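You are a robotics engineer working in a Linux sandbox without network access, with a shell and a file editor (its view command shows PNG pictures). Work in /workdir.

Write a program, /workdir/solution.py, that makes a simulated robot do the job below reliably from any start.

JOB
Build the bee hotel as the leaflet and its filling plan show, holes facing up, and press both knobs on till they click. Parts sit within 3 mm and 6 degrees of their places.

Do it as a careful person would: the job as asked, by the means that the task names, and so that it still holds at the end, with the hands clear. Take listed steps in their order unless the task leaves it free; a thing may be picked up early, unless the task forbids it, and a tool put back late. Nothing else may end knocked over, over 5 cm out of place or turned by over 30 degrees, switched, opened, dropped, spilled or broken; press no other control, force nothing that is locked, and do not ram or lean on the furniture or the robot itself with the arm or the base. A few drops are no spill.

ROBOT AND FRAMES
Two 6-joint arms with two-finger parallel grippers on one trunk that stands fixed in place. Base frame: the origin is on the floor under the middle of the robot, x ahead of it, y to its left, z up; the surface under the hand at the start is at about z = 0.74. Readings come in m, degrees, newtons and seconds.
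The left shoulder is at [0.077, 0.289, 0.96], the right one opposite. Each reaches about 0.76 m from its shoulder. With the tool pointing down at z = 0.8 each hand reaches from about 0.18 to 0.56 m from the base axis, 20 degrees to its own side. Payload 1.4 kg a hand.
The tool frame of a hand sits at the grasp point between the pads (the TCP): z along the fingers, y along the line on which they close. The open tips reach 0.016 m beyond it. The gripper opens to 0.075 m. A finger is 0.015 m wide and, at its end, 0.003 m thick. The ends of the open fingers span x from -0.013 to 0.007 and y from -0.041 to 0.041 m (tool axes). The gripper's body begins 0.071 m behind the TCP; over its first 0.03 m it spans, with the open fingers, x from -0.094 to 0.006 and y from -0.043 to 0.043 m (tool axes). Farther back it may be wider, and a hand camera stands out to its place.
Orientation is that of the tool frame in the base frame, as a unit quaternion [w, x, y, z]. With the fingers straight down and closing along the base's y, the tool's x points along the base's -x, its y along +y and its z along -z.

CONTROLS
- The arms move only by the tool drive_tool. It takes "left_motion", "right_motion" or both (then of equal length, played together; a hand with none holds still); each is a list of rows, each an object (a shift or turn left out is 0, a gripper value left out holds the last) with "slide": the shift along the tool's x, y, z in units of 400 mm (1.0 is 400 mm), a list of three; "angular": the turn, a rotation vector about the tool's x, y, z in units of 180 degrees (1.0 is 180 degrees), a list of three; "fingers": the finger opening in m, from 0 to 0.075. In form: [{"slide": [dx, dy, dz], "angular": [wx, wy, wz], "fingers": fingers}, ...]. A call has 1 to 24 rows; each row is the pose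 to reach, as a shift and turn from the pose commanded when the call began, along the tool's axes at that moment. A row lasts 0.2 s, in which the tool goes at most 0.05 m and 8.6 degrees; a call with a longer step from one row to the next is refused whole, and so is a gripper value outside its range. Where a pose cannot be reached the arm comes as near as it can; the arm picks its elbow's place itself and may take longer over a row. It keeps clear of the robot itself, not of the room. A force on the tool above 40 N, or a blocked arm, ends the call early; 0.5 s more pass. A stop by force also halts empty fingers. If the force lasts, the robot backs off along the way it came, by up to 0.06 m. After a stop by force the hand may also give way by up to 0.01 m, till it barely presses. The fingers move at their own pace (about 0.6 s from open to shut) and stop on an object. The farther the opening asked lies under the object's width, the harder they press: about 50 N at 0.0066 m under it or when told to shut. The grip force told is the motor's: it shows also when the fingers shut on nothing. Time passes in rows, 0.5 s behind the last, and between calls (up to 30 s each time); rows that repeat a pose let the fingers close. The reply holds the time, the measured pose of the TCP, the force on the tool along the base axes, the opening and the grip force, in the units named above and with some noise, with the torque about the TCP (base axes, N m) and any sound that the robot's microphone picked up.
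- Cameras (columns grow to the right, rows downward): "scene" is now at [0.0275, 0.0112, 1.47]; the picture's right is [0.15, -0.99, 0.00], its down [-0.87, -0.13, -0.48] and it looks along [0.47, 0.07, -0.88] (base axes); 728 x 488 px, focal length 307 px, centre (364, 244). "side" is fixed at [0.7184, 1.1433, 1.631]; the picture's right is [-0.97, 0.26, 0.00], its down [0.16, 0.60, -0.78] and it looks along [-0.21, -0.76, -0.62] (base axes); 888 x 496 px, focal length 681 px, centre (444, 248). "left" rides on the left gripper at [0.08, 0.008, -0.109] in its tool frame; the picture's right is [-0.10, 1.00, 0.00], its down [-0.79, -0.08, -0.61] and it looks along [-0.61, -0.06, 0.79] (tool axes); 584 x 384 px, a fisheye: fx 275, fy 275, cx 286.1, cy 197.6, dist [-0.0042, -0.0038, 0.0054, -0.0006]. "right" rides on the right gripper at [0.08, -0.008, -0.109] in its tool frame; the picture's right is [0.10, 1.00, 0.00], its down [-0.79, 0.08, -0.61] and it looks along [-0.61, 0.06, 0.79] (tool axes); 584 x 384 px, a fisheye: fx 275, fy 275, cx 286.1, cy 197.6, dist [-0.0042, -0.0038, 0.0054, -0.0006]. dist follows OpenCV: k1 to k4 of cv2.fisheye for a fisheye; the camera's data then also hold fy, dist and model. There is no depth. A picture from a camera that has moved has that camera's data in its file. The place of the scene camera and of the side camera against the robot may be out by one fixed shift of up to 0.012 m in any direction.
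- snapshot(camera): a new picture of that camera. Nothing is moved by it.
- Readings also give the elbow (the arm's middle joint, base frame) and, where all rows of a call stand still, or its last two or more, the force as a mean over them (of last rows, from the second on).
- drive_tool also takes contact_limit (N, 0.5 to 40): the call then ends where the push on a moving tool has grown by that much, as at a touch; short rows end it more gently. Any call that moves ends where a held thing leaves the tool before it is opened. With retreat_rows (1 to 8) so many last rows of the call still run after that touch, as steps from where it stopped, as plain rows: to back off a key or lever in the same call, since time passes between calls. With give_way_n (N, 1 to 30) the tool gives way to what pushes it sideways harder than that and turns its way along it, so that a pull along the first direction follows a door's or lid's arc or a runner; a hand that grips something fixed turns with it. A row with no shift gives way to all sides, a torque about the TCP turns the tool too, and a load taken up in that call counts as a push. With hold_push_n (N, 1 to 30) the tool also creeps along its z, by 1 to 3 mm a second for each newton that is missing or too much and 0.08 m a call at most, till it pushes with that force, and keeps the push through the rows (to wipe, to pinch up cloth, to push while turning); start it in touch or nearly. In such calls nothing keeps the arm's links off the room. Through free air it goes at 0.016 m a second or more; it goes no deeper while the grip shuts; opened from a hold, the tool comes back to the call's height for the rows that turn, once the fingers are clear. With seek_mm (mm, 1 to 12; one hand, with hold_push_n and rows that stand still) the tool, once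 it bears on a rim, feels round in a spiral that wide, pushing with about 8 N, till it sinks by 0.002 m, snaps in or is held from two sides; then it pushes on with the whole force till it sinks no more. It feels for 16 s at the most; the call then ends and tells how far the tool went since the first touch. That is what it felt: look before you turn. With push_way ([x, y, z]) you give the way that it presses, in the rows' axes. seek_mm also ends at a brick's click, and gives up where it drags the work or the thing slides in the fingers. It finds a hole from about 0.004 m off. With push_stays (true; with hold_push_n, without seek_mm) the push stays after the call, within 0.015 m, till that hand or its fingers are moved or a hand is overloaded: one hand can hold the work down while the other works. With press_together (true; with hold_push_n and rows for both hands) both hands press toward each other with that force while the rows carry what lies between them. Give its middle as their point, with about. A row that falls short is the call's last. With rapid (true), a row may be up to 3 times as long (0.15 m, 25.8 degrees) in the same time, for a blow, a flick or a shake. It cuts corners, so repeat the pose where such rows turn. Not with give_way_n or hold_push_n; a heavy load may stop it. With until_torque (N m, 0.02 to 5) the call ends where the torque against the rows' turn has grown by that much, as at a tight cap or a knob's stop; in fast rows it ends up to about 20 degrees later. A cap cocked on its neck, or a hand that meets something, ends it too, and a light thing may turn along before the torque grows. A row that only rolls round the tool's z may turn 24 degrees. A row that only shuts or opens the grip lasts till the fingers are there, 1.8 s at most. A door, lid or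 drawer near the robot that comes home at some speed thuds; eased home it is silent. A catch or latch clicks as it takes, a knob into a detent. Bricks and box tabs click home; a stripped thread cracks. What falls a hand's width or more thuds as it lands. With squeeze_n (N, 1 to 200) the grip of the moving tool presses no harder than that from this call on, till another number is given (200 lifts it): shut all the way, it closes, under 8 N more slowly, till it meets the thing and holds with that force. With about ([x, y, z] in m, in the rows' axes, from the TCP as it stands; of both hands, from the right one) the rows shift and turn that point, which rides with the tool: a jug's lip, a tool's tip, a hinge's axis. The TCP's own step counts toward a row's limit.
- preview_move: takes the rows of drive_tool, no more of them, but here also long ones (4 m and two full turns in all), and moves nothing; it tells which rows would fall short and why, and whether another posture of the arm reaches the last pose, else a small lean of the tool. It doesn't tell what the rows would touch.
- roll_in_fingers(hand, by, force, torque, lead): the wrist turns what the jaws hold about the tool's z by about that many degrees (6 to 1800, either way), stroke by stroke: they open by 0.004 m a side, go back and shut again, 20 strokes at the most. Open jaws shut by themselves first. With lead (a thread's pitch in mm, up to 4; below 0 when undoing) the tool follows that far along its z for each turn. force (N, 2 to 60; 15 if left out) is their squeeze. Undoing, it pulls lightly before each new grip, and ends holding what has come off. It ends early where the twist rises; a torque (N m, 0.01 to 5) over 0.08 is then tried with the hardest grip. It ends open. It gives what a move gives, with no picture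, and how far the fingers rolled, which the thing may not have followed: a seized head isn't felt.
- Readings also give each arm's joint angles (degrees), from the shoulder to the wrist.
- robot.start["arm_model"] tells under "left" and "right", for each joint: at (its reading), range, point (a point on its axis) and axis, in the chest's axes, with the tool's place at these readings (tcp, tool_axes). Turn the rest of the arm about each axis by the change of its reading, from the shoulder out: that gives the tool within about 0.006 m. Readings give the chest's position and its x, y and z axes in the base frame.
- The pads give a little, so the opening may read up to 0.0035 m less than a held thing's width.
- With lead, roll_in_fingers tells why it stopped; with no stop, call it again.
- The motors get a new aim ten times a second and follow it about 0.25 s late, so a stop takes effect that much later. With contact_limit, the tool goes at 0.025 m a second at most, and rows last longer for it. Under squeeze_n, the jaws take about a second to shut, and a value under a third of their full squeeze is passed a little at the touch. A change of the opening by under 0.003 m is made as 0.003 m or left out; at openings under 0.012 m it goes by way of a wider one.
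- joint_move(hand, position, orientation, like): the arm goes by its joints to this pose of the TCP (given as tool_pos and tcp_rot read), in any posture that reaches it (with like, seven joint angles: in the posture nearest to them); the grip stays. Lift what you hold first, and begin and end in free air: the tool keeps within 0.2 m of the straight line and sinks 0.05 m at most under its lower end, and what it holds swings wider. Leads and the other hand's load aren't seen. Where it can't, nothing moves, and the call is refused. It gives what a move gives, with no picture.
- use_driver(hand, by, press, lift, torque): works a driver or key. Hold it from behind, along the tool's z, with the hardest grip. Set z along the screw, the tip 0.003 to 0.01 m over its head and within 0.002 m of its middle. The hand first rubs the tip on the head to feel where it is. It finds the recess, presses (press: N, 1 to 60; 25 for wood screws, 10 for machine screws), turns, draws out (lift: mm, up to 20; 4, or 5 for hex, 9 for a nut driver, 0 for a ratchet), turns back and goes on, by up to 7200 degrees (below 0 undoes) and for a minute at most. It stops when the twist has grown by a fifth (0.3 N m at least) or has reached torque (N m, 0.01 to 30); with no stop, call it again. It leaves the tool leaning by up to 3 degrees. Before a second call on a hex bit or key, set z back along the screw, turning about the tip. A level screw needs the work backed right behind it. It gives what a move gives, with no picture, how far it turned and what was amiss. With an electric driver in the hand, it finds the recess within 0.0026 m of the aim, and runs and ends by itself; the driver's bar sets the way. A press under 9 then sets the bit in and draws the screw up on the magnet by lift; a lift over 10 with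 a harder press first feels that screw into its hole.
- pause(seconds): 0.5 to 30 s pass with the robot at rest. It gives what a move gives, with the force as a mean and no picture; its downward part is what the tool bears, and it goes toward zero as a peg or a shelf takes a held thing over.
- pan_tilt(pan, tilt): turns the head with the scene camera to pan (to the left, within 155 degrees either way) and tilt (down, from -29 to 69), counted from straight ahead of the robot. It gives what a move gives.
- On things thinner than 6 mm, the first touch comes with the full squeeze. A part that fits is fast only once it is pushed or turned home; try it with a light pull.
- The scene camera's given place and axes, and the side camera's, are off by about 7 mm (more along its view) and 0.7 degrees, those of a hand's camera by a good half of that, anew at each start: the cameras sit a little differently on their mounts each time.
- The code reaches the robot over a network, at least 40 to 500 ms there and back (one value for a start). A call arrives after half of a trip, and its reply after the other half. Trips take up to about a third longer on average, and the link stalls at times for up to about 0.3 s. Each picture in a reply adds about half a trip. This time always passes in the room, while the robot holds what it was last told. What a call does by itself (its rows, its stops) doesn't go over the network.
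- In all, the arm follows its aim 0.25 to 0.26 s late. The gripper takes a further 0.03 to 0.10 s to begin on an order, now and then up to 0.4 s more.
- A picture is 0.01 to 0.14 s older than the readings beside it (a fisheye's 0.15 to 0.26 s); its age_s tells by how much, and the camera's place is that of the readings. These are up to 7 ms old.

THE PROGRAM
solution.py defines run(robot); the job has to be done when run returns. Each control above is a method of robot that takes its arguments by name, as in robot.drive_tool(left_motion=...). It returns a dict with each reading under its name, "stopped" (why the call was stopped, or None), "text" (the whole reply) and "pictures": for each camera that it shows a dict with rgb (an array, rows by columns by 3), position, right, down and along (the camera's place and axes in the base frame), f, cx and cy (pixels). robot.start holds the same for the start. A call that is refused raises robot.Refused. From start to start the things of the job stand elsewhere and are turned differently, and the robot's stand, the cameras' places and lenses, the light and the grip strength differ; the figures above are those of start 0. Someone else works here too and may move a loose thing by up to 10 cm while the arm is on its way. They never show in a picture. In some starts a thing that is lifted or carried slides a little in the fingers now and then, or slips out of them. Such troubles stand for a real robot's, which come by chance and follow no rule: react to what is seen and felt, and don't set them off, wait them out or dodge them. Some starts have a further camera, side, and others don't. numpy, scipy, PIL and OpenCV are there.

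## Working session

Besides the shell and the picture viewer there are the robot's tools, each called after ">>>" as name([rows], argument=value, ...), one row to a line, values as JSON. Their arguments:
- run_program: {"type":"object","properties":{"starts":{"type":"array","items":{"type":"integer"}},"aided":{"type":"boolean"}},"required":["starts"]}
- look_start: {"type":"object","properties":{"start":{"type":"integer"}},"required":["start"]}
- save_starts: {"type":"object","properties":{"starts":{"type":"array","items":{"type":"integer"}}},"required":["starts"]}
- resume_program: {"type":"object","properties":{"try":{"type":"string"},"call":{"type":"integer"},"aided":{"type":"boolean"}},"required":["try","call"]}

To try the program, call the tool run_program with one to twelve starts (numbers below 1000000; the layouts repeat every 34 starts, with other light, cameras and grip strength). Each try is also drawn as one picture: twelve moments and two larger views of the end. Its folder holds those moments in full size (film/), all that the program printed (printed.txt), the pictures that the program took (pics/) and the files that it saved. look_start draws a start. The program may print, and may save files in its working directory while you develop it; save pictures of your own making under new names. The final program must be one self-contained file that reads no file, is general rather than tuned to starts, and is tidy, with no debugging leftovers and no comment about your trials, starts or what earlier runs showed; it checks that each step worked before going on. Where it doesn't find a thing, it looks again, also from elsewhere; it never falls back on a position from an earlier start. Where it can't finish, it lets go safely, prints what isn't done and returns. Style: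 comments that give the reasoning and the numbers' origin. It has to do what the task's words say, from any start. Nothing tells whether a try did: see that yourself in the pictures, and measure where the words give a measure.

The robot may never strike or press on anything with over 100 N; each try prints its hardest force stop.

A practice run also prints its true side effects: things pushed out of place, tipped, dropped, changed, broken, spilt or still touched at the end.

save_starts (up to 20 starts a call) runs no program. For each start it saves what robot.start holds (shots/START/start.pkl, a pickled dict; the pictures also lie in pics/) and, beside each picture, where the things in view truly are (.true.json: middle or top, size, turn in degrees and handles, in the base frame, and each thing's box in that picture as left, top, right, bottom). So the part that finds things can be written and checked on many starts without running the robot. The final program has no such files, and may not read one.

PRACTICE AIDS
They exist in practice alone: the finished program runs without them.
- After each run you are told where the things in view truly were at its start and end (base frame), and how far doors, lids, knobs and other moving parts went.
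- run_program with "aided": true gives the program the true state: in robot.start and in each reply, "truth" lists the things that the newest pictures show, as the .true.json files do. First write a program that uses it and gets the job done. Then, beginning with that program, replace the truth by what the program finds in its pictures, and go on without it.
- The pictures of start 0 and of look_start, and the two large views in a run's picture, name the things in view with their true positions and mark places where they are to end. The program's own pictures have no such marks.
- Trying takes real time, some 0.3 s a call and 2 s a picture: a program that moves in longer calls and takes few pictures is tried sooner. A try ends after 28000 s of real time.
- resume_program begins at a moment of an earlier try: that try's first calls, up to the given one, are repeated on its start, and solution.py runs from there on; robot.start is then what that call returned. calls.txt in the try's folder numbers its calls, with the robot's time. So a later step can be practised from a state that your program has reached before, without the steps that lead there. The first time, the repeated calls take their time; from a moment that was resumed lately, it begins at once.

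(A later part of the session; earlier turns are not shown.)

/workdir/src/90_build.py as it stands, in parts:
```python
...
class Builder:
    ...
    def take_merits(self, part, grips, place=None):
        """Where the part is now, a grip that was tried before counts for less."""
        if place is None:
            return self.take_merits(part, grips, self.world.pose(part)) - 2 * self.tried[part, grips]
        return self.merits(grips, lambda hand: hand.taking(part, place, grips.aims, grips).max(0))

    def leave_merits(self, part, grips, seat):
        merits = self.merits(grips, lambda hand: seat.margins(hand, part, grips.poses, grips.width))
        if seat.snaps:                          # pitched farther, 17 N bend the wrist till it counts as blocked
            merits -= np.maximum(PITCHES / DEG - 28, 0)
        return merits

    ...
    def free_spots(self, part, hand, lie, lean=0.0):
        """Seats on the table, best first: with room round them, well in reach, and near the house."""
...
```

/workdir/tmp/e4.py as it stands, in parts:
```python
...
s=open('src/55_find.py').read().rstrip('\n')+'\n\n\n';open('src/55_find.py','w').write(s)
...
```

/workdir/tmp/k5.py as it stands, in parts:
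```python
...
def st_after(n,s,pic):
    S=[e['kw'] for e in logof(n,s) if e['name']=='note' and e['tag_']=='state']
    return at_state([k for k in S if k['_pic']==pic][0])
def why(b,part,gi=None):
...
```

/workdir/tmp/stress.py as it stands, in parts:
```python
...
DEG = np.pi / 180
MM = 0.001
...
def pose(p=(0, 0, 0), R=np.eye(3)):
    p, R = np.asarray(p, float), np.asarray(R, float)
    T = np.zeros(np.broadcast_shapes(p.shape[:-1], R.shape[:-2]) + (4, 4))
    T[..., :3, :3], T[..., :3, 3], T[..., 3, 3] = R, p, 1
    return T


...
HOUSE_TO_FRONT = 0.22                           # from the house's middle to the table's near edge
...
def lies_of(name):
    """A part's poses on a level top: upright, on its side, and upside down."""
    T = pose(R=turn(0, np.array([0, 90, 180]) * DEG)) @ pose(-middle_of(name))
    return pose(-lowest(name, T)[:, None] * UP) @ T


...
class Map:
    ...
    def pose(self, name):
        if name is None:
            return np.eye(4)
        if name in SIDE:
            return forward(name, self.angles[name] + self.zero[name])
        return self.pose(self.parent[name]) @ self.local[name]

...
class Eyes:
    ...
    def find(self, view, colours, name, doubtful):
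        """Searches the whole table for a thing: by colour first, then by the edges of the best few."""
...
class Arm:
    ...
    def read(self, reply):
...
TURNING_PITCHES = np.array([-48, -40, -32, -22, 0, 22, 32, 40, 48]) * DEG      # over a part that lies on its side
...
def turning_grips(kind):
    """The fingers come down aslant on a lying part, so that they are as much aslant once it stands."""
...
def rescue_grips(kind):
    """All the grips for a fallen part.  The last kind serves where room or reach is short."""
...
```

```bash
cd /workdir; cat dev/multi.py; cat tmp/k5.py; cat tmp/k10.py
```

```text
# multi.py RUN "[(start,pic),...]" cols scale [raw] : pictures of several tries with their fits -> tmp/a.png
exec(open('/workdir/dev/lib.py').read())
a=sys.argv;ims=[];sc=float(a[4]);raw=len(a)>5
for s,p in eval(a[2]):
    L=logof(int(a[1]),s);F=sorted((f for f in glob.glob(rundir(int(a[1]),s)+'/pics/*.png') if not os.path.basename(f).startswith('000')),key=lambda f:int(os.path.basename(f).split('_')[0]))
    im=cv2.imread(F[p-1]);im=np.clip(255*(im/255)**.75,0,255).astype(np.uint8);im=cv2.resize(im,None,fx=sc,fy=sc,interpolation=cv2.INTER_CUBIC);t=f'{s}/{p}'
    for e in L:
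        if e['name']=='note' and e['tag_']=='fit' and e['kw']['pic']==p and e['kw']['_on'] is not None and not raw:
            k=e['kw'];t+=f" {k['name'][:3]}{k['match']}"
            for (x,y),on in zip((k['_px']+.5)*sc,k['_on']): cv2.circle(im,(int(x),int(y)),1,(0,255,0) if on else (0,0,255),-1)
    if 'scene' not in F[p-1]: im=im[::-1,::-1].copy()
    else: im=im[int(70*sc):int(454*sc),int(72*sc):int(656*sc)].copy()
    cv2.putText(im,t,(2,16),0,.5,(0,255,255),1);ims.append(im)
mont(ims,int(a[3]),'/workdir/tmp/a.png')
exec(open('/workdir/tmp/k4.py').read().split("if __name__=='__main__':\n  for")[0])
def st_after(n,s,pic):
    S=[e['kw'] for e in logof(n,s) if e['name']=='note' and e['tag_']=='state']
    return at_state([k for k in S if k['_pic']==pic][0])
def why(b,part,gi=None):
    T=b.world.pose(part);kind=kind_of(part);bodies=b.eyes.bodies([part])
    print(part,'mid',(put(T,middle_of(part))/MM).round(),'z',T[:3,2].round(2),'x',T[:3,0].round(2),'low',round((lowest(part,T)-TABLE)/MM,1))
    for k,g in enumerate(rescue_grips(kind)):
      for hand in b.hands:
        tools=T@g.aims
        jr=hand.joint_room(np.array([tools,shifted(tools,UP*25*MM),backed_off(tools,25*MM)])).min(0)
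        if jr.max()<-1.5: continue
        for i,j in zip(*np.where(jr>-1.5)):
            if SYMMETRY[kind]>4 and jr[i,j]<jr[i].max(): continue
            t=tools[i,j];tips=clearance([*bodies,(SHAPES[kind],T)],put(t,fingertips(g.width+2*NARROW_GAP)))/MM
            who=min(b.eyes.known,key=lambda n:clearance([(SHAPES[kind_of(n)],b.world.pose(n))],put(t,fingertips(g.width+2*NARROW_GAP))))
            em=forward(hand.hand,nearest_angles(hand.hand,way_out(t)));lo=forward(hand.hand,nearest_angles(hand.hand,way_up(t,lowest(part,T))))
            r1=hand.free_room(em,g.width+2*NARROW_GAP,bodies).min();r2=hand.free_room(lo,g.width,bodies).min()
            w2=min((n for n in b.eyes.known if n!=part),key=lambda n:hand_clearance([(SHAPES[kind_of(n)],b.world.pose(n))],np.vstack([em,lo]),g.width+9*MM).min())
            P=lo@inv(g.aims[i,j]);ris=P[:,2,3]>T[2,3]+35*MM;r3=(clearance(bodies,put(P,part_points(kind)))/MM+4)[ris].min()
            yield (min(jr[i,j],5*tips,r1,r2,r3),f'g{k} {hand.hand[0]} i{i} joint {jr[i,j]:.0f} tips {tips:.1f}({who}) empty {r1:.0f} loaded {r2:.0f}({w2}) part {r3:.0f}')
if __name__=='__main__':
  for s,pic,part in ((3,21,'long 2'),(4,16,'long 2'),(8,33,'long 1'),(6,133,'reeds 3'),(1,97,'block 3')):
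    b=st_after(23,s,pic);R=sorted(why(b,part),reverse=True)
    for m,t in R[:4]: print('   ',round(m),t)
exec(open('/workdir/tmp/k5.py').read().split("if __name__=='__main__':\n  for s,pic,part in ((3")[0])
def carry(self,part,grips,seat,takes,leaves):
    m=joint_merit(takes,leaves);i=np.unravel_index(m.argmax(),m.shape)
    print('   ',part,'n',len(grips.poses),i[0],i[1],f'{takes[i]:.0f} {leaves[i]:.0f}',seat.holder or (seat.pose[:2,3].round(2),round(seat.lie[2,2]),round(seat.leaning[2,1],1)),end=' ')
    if min(takes[i],leaves[i])<-20:
        for h in self.hands: h.least_margin-=2
        print('no room',end=' ');return
    hand=self.hands[i[0]];mg=hand.taking(part,self.world.pose(part),grips.aims[i[1]],grips);g=grips.poses[i[1],np.unravel_index(mg.argmax(),mg.shape)[1]]
    for h in self.hands: h.least_margin=LEAST_MARGIN
    if seat.holder: raise Done
    turns=symmetries(part);self.world.add(part,None,seat.pose@seat.lie@turns[seat.margins(hand,part,turns@g,grips.width).argmax()],spread(1,1))
Builder.carry=carry
for n,s,pic,part,step in eval(sys.argv[1]):
    b=st_after(n,s,pic);b.eyes.once_lost[part]=b.world.pose(part);print(s,part,b.world.pose(part)[:3,3].round(2))
    if part not in b.eyes.known: b.eyes.known.append(part)
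    b.eyes.front=b.world.pose('house')[0,3]-HOUSE_TO_FRONT
    for _ in range(6):
        t=time.time()
        try: b.move_one(b.open_seats(step))
        except Done: print();break
        except Setback as e: print('SETBACK',e);break
        print(f'{time.time()-t:.0f}s')
```

```bash
cd /workdir; export OMP_NUM_THREADS=1; cat tmp/k4.py | head -30; python3 dev/multi.py 28 "[(9,14),(9,20),(9,95),(20,63),(20,75),(20,88),(23,28),(23,89),(32,16),(32,30),(32,33),(32,37)]" 4 0.85
```

```text
exec(open('/workdir/tmp/ev.py').read().split("if __name__=='__main__':\n    import mult")[0])
def st_at(n,s,pic): return at_state([e['kw'] for e in logof(n,s) if e['name']=='note' and e['tag_']=='state' and e['kw']['_pic']==pic][0])
class Done(Exception): pass
def carry(self,part,grips,seat,takes,leaves):
    m=joint_merit(takes,leaves);i=np.unravel_index(m.argmax(),m.shape)
    print('   ',part,'n',len(grips.poses),i[0],i[1],f'{takes[i]:.0f} {leaves[i]:.0f}',seat.holder or (seat.pose[:2,3].round(2),round(seat.lie[2,2])),end=' ')
    hand=self.hands[i[0]];mg=hand.taking(part,self.world.pose(part),grips.aims[i[1]],grips);g=grips.poses[i[1],np.unravel_index(mg.argmax(),mg.shape)[1]]
    if seat.holder: raise Done
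    turns=symmetries(part);self.world.add(part,None,seat.pose@seat.lie@turns[seat.margins(hand,part,turns@g,grips.width).argmax()],spread(1,1))
Builder.carry=carry
if __name__=='__main__':
  for n,s,pic,part,step in ((22,10,39,'short 1','short dividers'),(22,5,25,'short 1','short dividers'),(22,1,67,'block 3','clay and drilled blocks'),(22,9,65,'block 2','clay and drilled blocks'),(22,2,39,'block 1','clay and drilled blocks'),(22,4,51,'clay','clay and drilled blocks'),(22,10,9,'long 2','long dividers')):
    b=st_at(n,s,pic);b.eyes.once_lost.add(part);print(s,part,b.world.pose(part)[:3,3].round(2))
    for _ in range(5):
        t=time.time()
        try: b.move_one([x for x in b.steps[step] if x.kind==kind_of(part)][-1:])
        except Done: print();break
        print(f'{time.time()-t:.0f}s')
```

View /workdir/tmp/a.png

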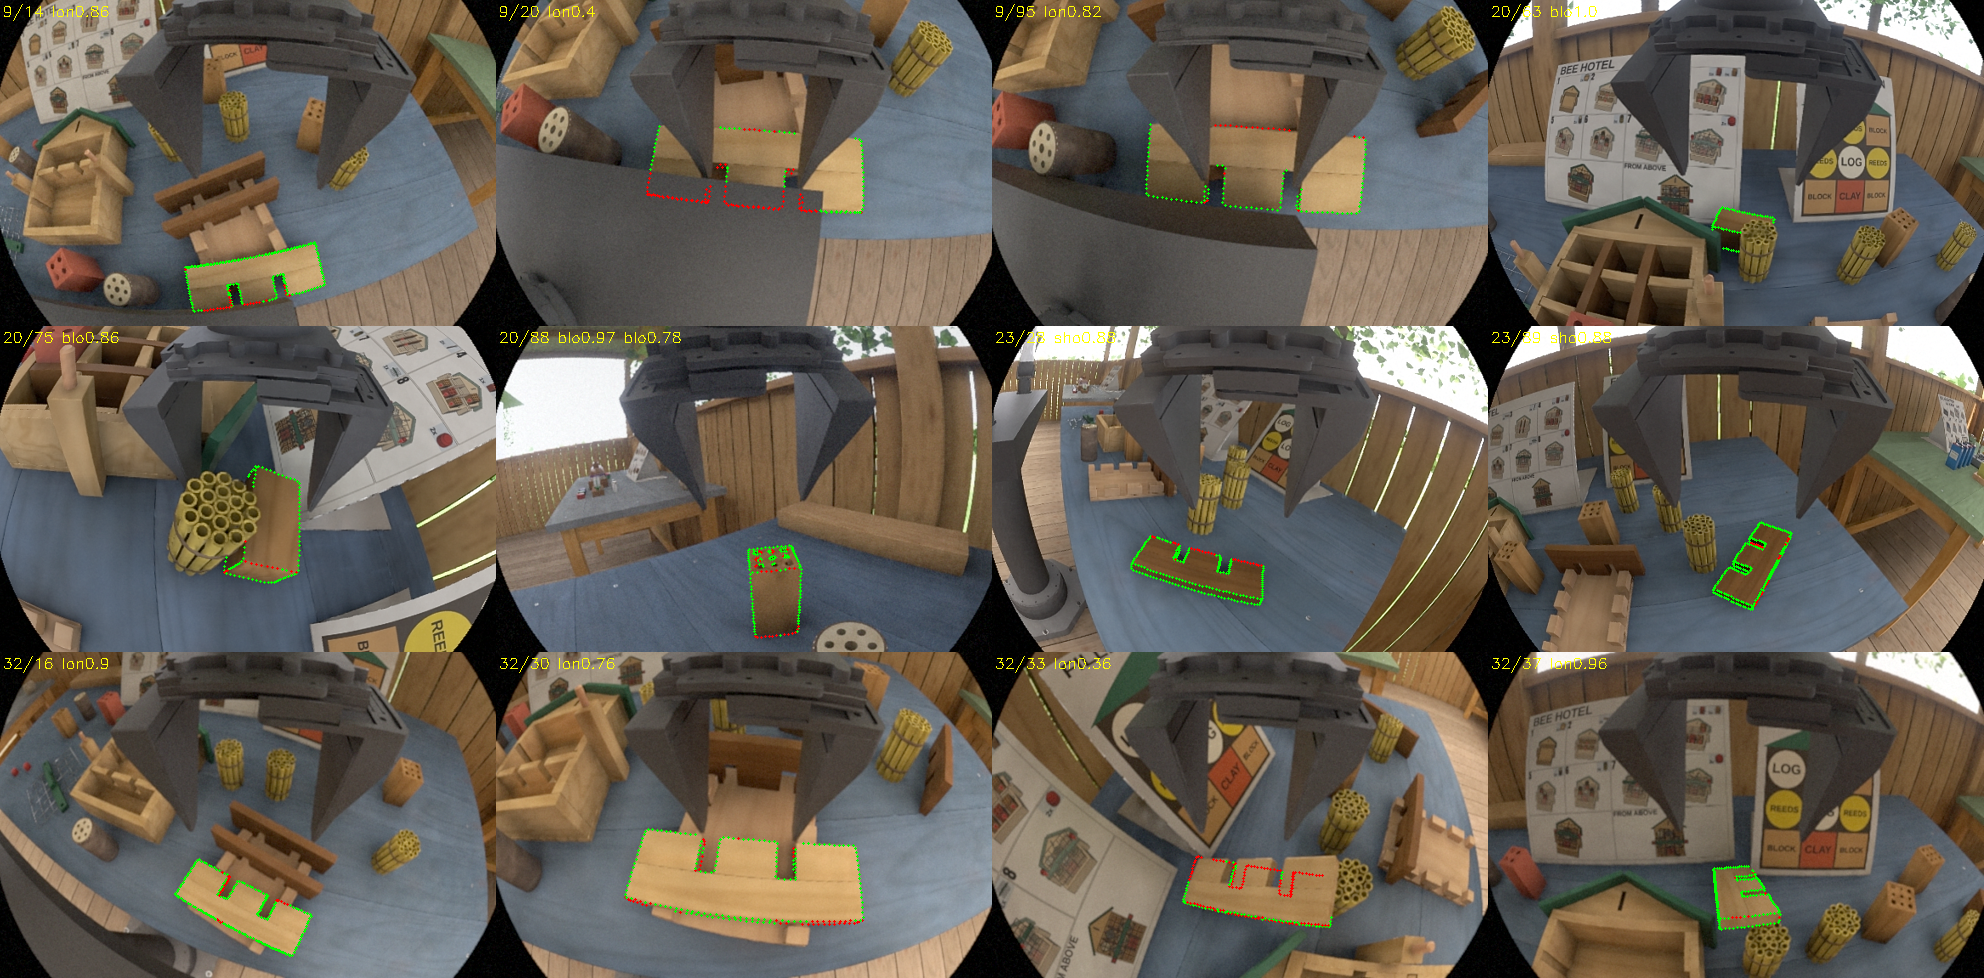

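```bash
cd /workdir; export OMP_NUM_THREADS=1; python3 dev/drops.py 28 "[1,12,26]" 700 | grep "short"; cat > tmp/k11.py <<'EOF'
exec(open('/workdir/tmp/k5.py').read().split("if __name__=='__main__':\n  for s,pic,part in ((3")[0])
np.set_printoptions(precision=0,suppress=True,linewidth=200)
b=st_after(28,23,29);part='short 1';b.eyes.front=b.world.pose('house')[0,3]-HOUSE_TO_FRONT
for kind,part in (('short','short 1'),('long','long 1'),('block','block 1'),('log','log 1'),('knob','knob 1')):
    up,ly,_=lies_of(part);g=turning_grips(kind);t=time.time()
    lean=20*DEG*(kind=='knob')
    M=np.max([b.leave_merits(part,g,s) for s in b.free_spots(part,b.hands[1],up,lean)[:24]],0)
    print(kind,time.time()-t);print(np.tile(TURNING_PITCHES,2)/DEG);print(g.poses[:,0,2,2]*100);print(M[1])
    M=np.max([b.take_merits(part,g,s.pose@ly) for s in b.free_spots(part,b.hands[1],ly)[:48]],0);print(M[1])
EOF
python3 tmp/k11.py
```

```text
== 1 c117 short 1 low: p26r:0.96 Fx84 t92 e9 (T z28 t90) p27r:0.94 Fx80 t92 e8 [sh1 h1 22°/18 13,13 lie0] p28r:0.77 p29r:0.82 G42 p30r:0.79 p31r:0.86 p32r:0.96 placed [sh1 h1 32°/18 14,14 lie0] p34r:0.93 p35r:0.83 G42 p36r:0.66 p37r:0.88 p38r:0.97 placed [sh1 h1 22°/18 13,13 lie0] p40r:0.98 p41r:0.97 G42 p42r:0.64 p43r:0.89 p44r:0.98 placed [sh1 h1 0°/18 12,12 lie0] p46r:0.77 p47r:0.84 G43 p48r:0.72 p49r:0.86 p50r:0.91 placed [sh1 h1 32°/18 12,14 lie0] p52r:0.97 p53r:0.95 G42 p54r:0.69 p55r:0.91 p56r:0.98 placed [sh1 h1 0°/18 12,12 lie0] p58r:0.86 p59r:0.80 G43 p60r:0.73 p61r:0.84 p62r:0.87 placed [sh1 h1 22°/18 11,13 lie0] p64r:0.97 p65r:0.99 G42 p66r:0.68 p67r:0.87 p68r:0.99 placed [sh1 h1
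== 12 c90 short 1 low: p20r:0.82 Fx56 t98 e6 (T z28 t90) p21r:0.92 Fx73 t86 e9 [sh1 h1 22°/18 2,10 lie0] p22r:0.97 p23r:0.96 G43 p24r:0.85 p25r:0.83 p26r:0.95 placed [sh1 h1 32°/18 14,14 lie0] p28r:0.97 p29r:0.51 !is not where it was; p31r:0.87 Ff68 t90 e5 (T z6 t90) p32r:0.95 Ff80 t90 e7 [sh1 h1 32°/18 12,14 lie0] p33r:0.97 p34r:0.93 G43 p35r:0.90 p36r:0.88 p37r:0.96 placed [sh1 h1 0°/18 12,12 lie0] p39r:0.95 p40r:0.95 G43 p41r:0.85 p42r:0.87 p43r:0.93 placed [sh1 h1 0°/18 10,12 lie0] p45r:0.94 p46r:0.93 G43 p47r:0.86 p48r:0.87 p49r:0.94 placed [sh1 h1 40°/18 11,10 lie0] p51r:0.91* p52r:0.84 G42 p53r:0.90 p54r:0.91 p55r:0.98 placed [sh1 h1 -22°/18 10,10 lie0] p57r:0.94 p58r:0.92 G43 p59r:0.
== 26 c92 short 2 low: [sh2 h1 15°/9 12,10 H] p21r:0.90 p22r:0.87 G11 p23r:0.88 p24r:0.74 p25r:0.98 placed [sh1 h1 15°/9 14,9 H]
short 0.26352882385253906
[-48. -40. -32. -22.   0.  22.  32.  40.  48. -48. -40. -32. -22.   0.  22.  32.  40.  48.]
[ 74.  64.  53.  37.  -0. -37. -53. -64. -74. -74. -64. -53. -37.  -0.  37.  53.  64.  74.]
[-85. -84. -85. -85. -76. -41. -25. -33. -23. -39. -42. -24. -41. -24. -46. -49. -42. -49.]
[-37.  -0.   8.  10.  12.  13.  14.  13.   6. -39. -42. -24.  10.  12.  13.  13.  11.   1.]
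long 0.42305612564086914
[-48. -40. -32. -22.   0.  22.  32.  40.  48. -48. -40. -32. -22.   0.  22.  32.  40.  48.]
[ 74.  64.  53.  37.  -0. -37. -53. -64. -74. -74. -64. -53. -37.  -0.  37.  53.  64.  74.]
[-85. -84. -85. -85. -79. -26. -22. -29. -32.   8.   6. -28. -32. -24. -47. -52. -51. -43.]
[-39. -40. -22. -24.  12.  -0.   1. -25. -34. -41. -40. -41. -23.  -1.  13.  -0.  -0. -27.]
block 0.5803134441375732
[-48. -40. -32. -22.   0.  22.  32.  40.  48. -48. -40. -32. -22.   0.  22.  32.  40.  48.]
[ 74.  64.  53.  37.  -0. -37. -53. -64. -74. -74. -64. -53. -37.  -0.  37.  53.  64.  74.]
[-85. -84. -85. -85. -58. -25.   8.  14.  14.  14.  14.  14.   2. -24. -42. -44. -42. -49.]
[-41. -38. -41. -27.   9.  13.  14.  14.   8. -41. -38. -41. -27.   9.  13.  14.  14.   8.]
log 3.106994390487671
[-48. -40. -32. -22.   0.  22.  32.  40.  48. -48. -40. -32. -22.   0.  22.  32.  40.  48.]
[ 74.  64.  53.  37.  -0. -37. -53. -64. -74. -74. -64. -53. -37.  -0.  37.  53.  64.  74.]
[-65. -59. -52. -54. -52.   3.  14.  14.  14.  14.  14.  14.   8. -24. -32. -35. -42. -48.]
[-32. -38.   3.   7.   9.   6.   7.   6.   2. -32. -38. -32. -25.   9.   8.   7.   6.   2.]
knob 3.458892583847046
[-48. -40. -32. -22.   0.  22.  32.  40.  48. -48. -40. -32. -22.   0.  22.  32.  40.  48.]
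[ 74.  64.  53.  37.  -0. -37. -53. -64. -74. -74. -64. -53. -37.  -0.  37.  53.  64.  74.]
[-82. -79. -79. -75. -31. -23.  -0.  14.  14.  14.  14.  14.   2. -25. -51. -66. -71. -72.]
[-24.  -0.   6.  10.  12.  13.  14.  10.   2. -25.  -0.   3.   9.  12.  13.  14.   9.   2.]
```

```bash
cd /workdir; export OMP_NUM_THREADS=1; python3 dev/show.py 28 32 100 175 | cut -c1-230 | head -50; python3 dev/multi.py 28 "[(32,31),(32,32),(32,34)]" 3 1
```

```text
101 p21r short1:0.86
101 held short 1 loose=False [0.0 0.5 0.5 0.2 -0.1 -0.1]
102 trim trim=[0.0 0.2 5.1 -2.9 0.2 -0.4] miss=3.0
102 at short 1 [2.4 -0.2 7.2 -0.0 -0.2 0.0] force=[-0.5 -0.2 1.9]
103 at short 1 [0.0 -0.2 -0.9 -0.0 -0.2 0.0] force=[0.1 -1.1 3.7]
106 p22r short1:0.99
106 placed short 1 [-0.3 0.5 -0.0 -0.0 0.0 0.0]
110 choose long 1 hand=1 pitch=-22.0 i=12 n=18 take=4.2 leave=13.1 to=[469.1 -585.7] lie=0.0
113 p24r long1:0.82 reeds2:0.89
115 p25r long1:0.83* block2:0.00
116 SETBACK something keeps the hand from long 1
122 missing ['long 1']
125 missing ['long 1']
125 p27r long1:0.50
125 fallen long 1 merit=0.0 flat=True at=[255.3 -316.3 746.0] z=[1.0 -0.2 0.0]
127 missing ['long 1']
127 p28r long1:0.89
127 fallen long 1 merit=56.7 flat=False at=[251.1 -315.5 770.2] z=[1.0 -0.2 -0.1]
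129 choose long 1 hand=1 pitch=0.0 i=13 n=18 take=12.0 leave=1.6 to=[539.0 -201.0] lie=0.0
132 p29r long1:0.67
134 p30r long1:0.76
136 grip long 1 width=42.9 [-0.0 0.6 -0.2 -0.3 0.1 -0.1]
140 p31r long1:0.66
140 held long 1 loose=False [-0.4 -0.3 0.0 -0.3 0.1 -0.1]
140 hover sides=(1, 1) room=11.1
142 p32r long1:0.19
142 held long 1 loose=False [0.4 0.2 9.9 0.0 -0.0 0.1]
143 trim trim=[2.5 40.9 16.4 -28.0 -17.0 1.8] miss=43.3
143 at long 1 [11.3 1.9 47.6 1.3 -3.1 -0.4] force=[-4.8 -1.3 13.4]
144 at long 1 [12.5 3.1 40.9 1.7 -2.9 -0.5] force=[-4.7 -1.5 27.3]
147 p33r long1:0.36
147 placed long 1 [0.0 0.0 0.0 0.0 0.0 0.0]
152 missing ['long 1']
152 choose long 1 hand=1 pitch=40.0 i=7 n=18 take=3.7 leave=12.2 to=[329.0 -620.9] lie=1.0
155 p35r long1:0.29*
155 SETBACK long 1 is not where it was
160 missing ['long 1']
163 missing ['long 1']
163 p37r long1:0.96
163 fallen long 1 merit=81.9 flat=False at=[549.2 -209.2 788.2] z=[-0.0 -1.0 0.0]
165 missing ['long 1']
165 p38r long1:0.87
165 fallen long 1 merit=73.3 flat=False at=[550.8 -207.7 787.3] z=[-0.0 -1.0 0.0]
167 choose long 1 hand=1 pitch=15.0 i=3 n=10 take=-31.7 leave=13.0 to=[539.0 -270.9] lie=1.0
167 SETBACK there is no room to take long 1 and set it down
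170 missing ['long 1']
173 missing ['long 1']
173 p40r long1:0.97
173 fallen long 1 merit=82.6 flat=False at=[548.4 -209.5 789.5] z=[-0.0 -1.0 -0.0]
175 missing ['long 1']
```

View /workdir/tmp/a.png

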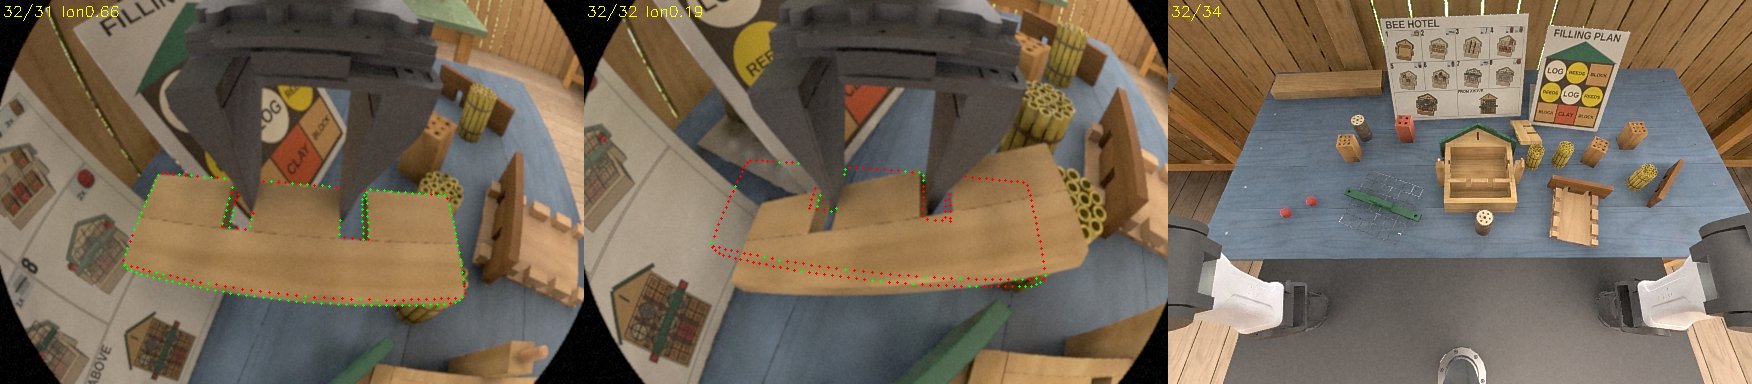

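```bash
cd /workdir; export OMP_NUM_THREADS=1; python3 - <<'EOF'
import pickle,numpy as np
L=pickle.load(open('runs/028_start9/log.pkl','rb'));c=0
for e in L[1:]:
    if e['name']=='note': 
        if c>325 and e['tag_'] in('grip','SETBACK'): print('  ',e['tag_'])
        continue
    c+=1
    if 326<c<346:
        if 'refused' in e: print(c,e['name'],'REFUSED',e['refused'][:300]);continue
        r=e['rep']
        if e['name']=='snapshot': continue
        k=e['kw'];print(c,e['name'],len(k.get('right_motion',[])),r.get('right_tool_pos'),r.get('right_width'),r['stopped'],str(r.get('right hand fell short',''))[:330])
EOF
```

```text
327 drive_tool 17 [0.1722, -0.4002, 0.7891] 0.0542 None 
328 drive_tool 3 [0.1688, -0.4003, 0.7894] 0.0428 None 
   grip
329 drive_tool 18 [0.1676, -0.4004, 0.7896] 0.0428 None 
330 joint_move REFUSED it found no way there; nothing moved
331 drive_tool 1 [0.1771, -0.4024, 0.796] 0.0428 None 
332 joint_move 0 [0.1773, -0.403, 0.7948] 0.0428 None 
   SETBACK
333 joint_move 0 [0.1773, -0.4029, 0.7949] 0.0428 None 
334 drive_tool 17 [0.1768, -0.4032, 0.7951] 0.0428 None 
335 joint_move 0 [0.177, -0.4029, 0.7948] 0.0428 None 
   SETBACK
336 joint_move 0 [0.177, -0.4029, 0.7948] 0.0428 None 
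337 drive_tool 17 [0.1769, -0.403, 0.7949] 0.0428 None 
338 joint_move 0 [0.177, -0.403, 0.7948] 0.0428 None 
   SETBACK
339 joint_move 0 [0.177, -0.403, 0.7948] 0.0428 None 
340 drive_tool 17 [0.177, -0.4029, 0.7948] 0.0428 None 
341 joint_move 0 [0.1771, -0.403, 0.7946] 0.0428 None 
   SETBACK
342 joint_move 0 [0.1771, -0.403, 0.7946] 0.0428 None 
343 drive_tool 17 [0.177, -0.4031, 0.7947] 0.0428 None 
344 joint_move 0 [0.1771, -0.403, 0.7945] 0.0428 None 
   SETBACK
345 joint_move 0 [0.1771, -0.403, 0.7946] 0.0428 None 
```

```bash
cd /workdir; export OMP_NUM_THREADS=1; cat > tmp/k12.py <<'EOF'
exec(open('/workdir/tmp/k5.py').read().split("if __name__=='__main__':\n  for s,pic,part in ((3")[0])
b=st_after(28,20,65);part='block 2'
b.eyes.known.append(part) if part not in b.eyes.known else 0
for n in b.eyes.known[1:]:
    if b.world.parent[n] is None: print(n,(b.world.pose(n)[:2,3]/MM).round(),end='; ')
print()
for m,t in sorted(why(b,part),reverse=True)[:3]: print('   ',round(m),t)
b.eyes.known.remove(min((n for n in b.eyes.known if 'reeds' in n),key=lambda n:np.linalg.norm(b.world.pose(n)[:3,3]-b.world.pose(part)[:3,3])))
for m,t in sorted(why(b,part),reverse=True)[:5]: print('   ',round(m),t)
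print([b.take_merits(part,g).max() for g in rescue_grips('block')])
EOF
python3 tmp/k12.py
```

```text
leaflet [662.  73.]; plan [ 639. -343.]; house [458.   5.]; rack [ 367. -261.]; guard [418. 268.]; reeds 1 [ 529. -301.]; reeds 2 [ 499. -513.]; reeds 3 [ 551. -156.]; log 1 [553. 398.]; log 2 [ 403. -439.]; block 1 [592. 508.]; block 3 [ 552. -378.]; knob 1 [399. 461.]; knob 2 [285.  93.]; block 2 [ 596. -184.]; 
block 2 mid [ 608. -143.  762.] z [ 0.29  0.96 -0.  ] x [-0.96  0.29 -0.  ] low -0.0
    -6 g2 r i13 joint 13 tips 1.6(block 2) empty -6 loaded -3(house) part 15
    -12 g1 r i3 joint 4 tips 1.2(reeds 3) empty -12 loaded -9(reeds 3) part 15
    -13 g1 r i15 joint 12 tips -0.1(reeds 3) empty -13 loaded -12(reeds 1) part 15
block 2 mid [ 608. -143.  762.] z [ 0.29  0.96 -0.  ] x [-0.96  0.29 -0.  ] low -0.0
    1 g1 r i3 joint 4 tips 6.8(block 2) empty 1 loaded 4(reeds 1) part 34
    -2 g2 r i3 joint 5 tips 1.4(block 2) empty -2 loaded 2(reeds 1) part 34
    -6 g2 r i13 joint 13 tips 1.6(block 2) empty -6 loaded -3(house) part 34
    -12 g2 r i14 joint 50 tips 1.4(block 2) empty -12 loaded -12(reeds 1) part 34
    -13 g1 r i15 joint 12 tips 6.8(block 2) empty -13 loaded -12(reeds 1) part 34
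[np.float64(-40.299967309788514), np.float64(0.19128337373955506), np.float64(-24.867713915095315)]
```

```bash
cd /workdir; export OMP_NUM_THREADS=1; python3 - <<'EOF'
import pickle,numpy as np
L=pickle.load(open('runs/028_start9/log.pkl','rb'));c=0
for e in L[1:]:
    if e['name']=='note': continue
    c+=1
    if c in (329,334):
        r=e['rep'];print({k:v for k,v in r.items() if k not in('text','pictures','truth') and ('left' not in k and 'chest' not in k)})
        t=r['text'];i=t.find('out of reach');print(t[max(0,i-150):i+350])
        print([np.round(np.array(x['slide'])*400).tolist() for x in e['kw']['right_motion']][::3])
EOF
```

```text
{'stopped': None, 'time': 1816.9, 'right_tool_pos': [0.1676, -0.4004, 0.7896], 'right_tcp_rot': [-0.348, -0.019, 0.937, 0.018], 'right_wrist_force': [0.2, 1.5, 3.7], 'right_torque': [-0.05, -0.18, -0.04], 'right_width': 0.0428, 'right_grip_force': 53.0, 'right_joint angles': [-22.2, 40.0, 0.0, 123.7, 55.4, 103.1, -19.8], 'right_elbow': [0.236, -0.3719, 1.162], 'right hand out of reach, approached as far as the arm can': "row 1 (row 1: the arm would meet the robot's body; short by 0.013 m and 2.0 degrees)", "right joints allow a turn about the tool's z of": [0.0, 0.0], 'head pan, tilt': [-0.1, 60.1]}
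idth: 0.0428
right_grip_force: 53.0
right_joint angles: [-22.2, 40.0, 0.0, 123.7, 55.4, 103.1, -19.8]
right_elbow: [0.236, -0.3719, 1.162]
right hand out of reach, approached as far as the arm can: row 1 (row 1: the arm would meet the robot's body; short by 0.013 m and 2.0 degrees)
right joints allow a turn about the tool's z of: [0.0, 0.0]
chest position: [-0.0, -0.0001, 0.96]
chest axes: [[1.0, 0.0, 0.0], [0.0, 1.0, 0.0], [0.0, 0.0, 1.0]]
head pan, tilt: [-0.1, 60.1]
[[14.0, 2.0, -10.0], [28.0, 1.0, -31.0], [51.0, 3.0, -60.0], [74.0, 4.0, -88.0], [89.0, 5.0, -105.0], [93.0, 6.0, -110.0]]
{'stopped': None, 'time': 1820.9, 'right_tool_pos': [0.1768, -0.4032, 0.7951], 'right_tcp_rot': [-0.347, -0.017, 0.937, 0.018], 'right_wrist_force': [-0.2, 1.0, -1.9], 'right_torque': [-0.03, 0.0, -0.07], 'right_width': 0.0428, 'right_grip_force': 54.1, 'right_joint angles': [-22.1, 39.9, 0.0, 121.2, 57.8, 103.0, -19.6], 'right_elbow': [0.235, -0.3711, 1.1621], 'right hand out of reach, approached as far as the arm can': "row 1 (row 1: the arm would meet the robot's body; short by 0.007 m and 1.0 degrees)", "right joints allow a turn about the tool's z of": [0.0, 0.0], 'head pan, tilt': [-0.1, 60.1]}
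dth: 0.0428
right_grip_force: 54.1
right_joint angles: [-22.1, 39.9, 0.0, 121.2, 57.8, 103.0, -19.6]
right_elbow: [0.235, -0.3711, 1.1621]
right hand out of reach, approached as far as the arm can: row 1 (row 1: the arm would meet the robot's body; short by 0.007 m and 1.0 degrees)
right joints allow a turn about the tool's z of: [0.0, 0.0]
chest position: [-0.0, -0.0001, 0.96]
chest axes: [[1.0, 0.0, 0.0], [0.0, 1.0, 0.0], [0.0, 0.0, 1.0]]
head pan, tilt: [-0.1, 60.1]
[[7.0, 1.0, -3.0], [22.0, 1.0, -25.0], [48.0, 3.0, -55.0], [72.0, 5.0, -83.0], [83.0, 5.0, -94.0], [85.0, 6.0, -97.0]]
```

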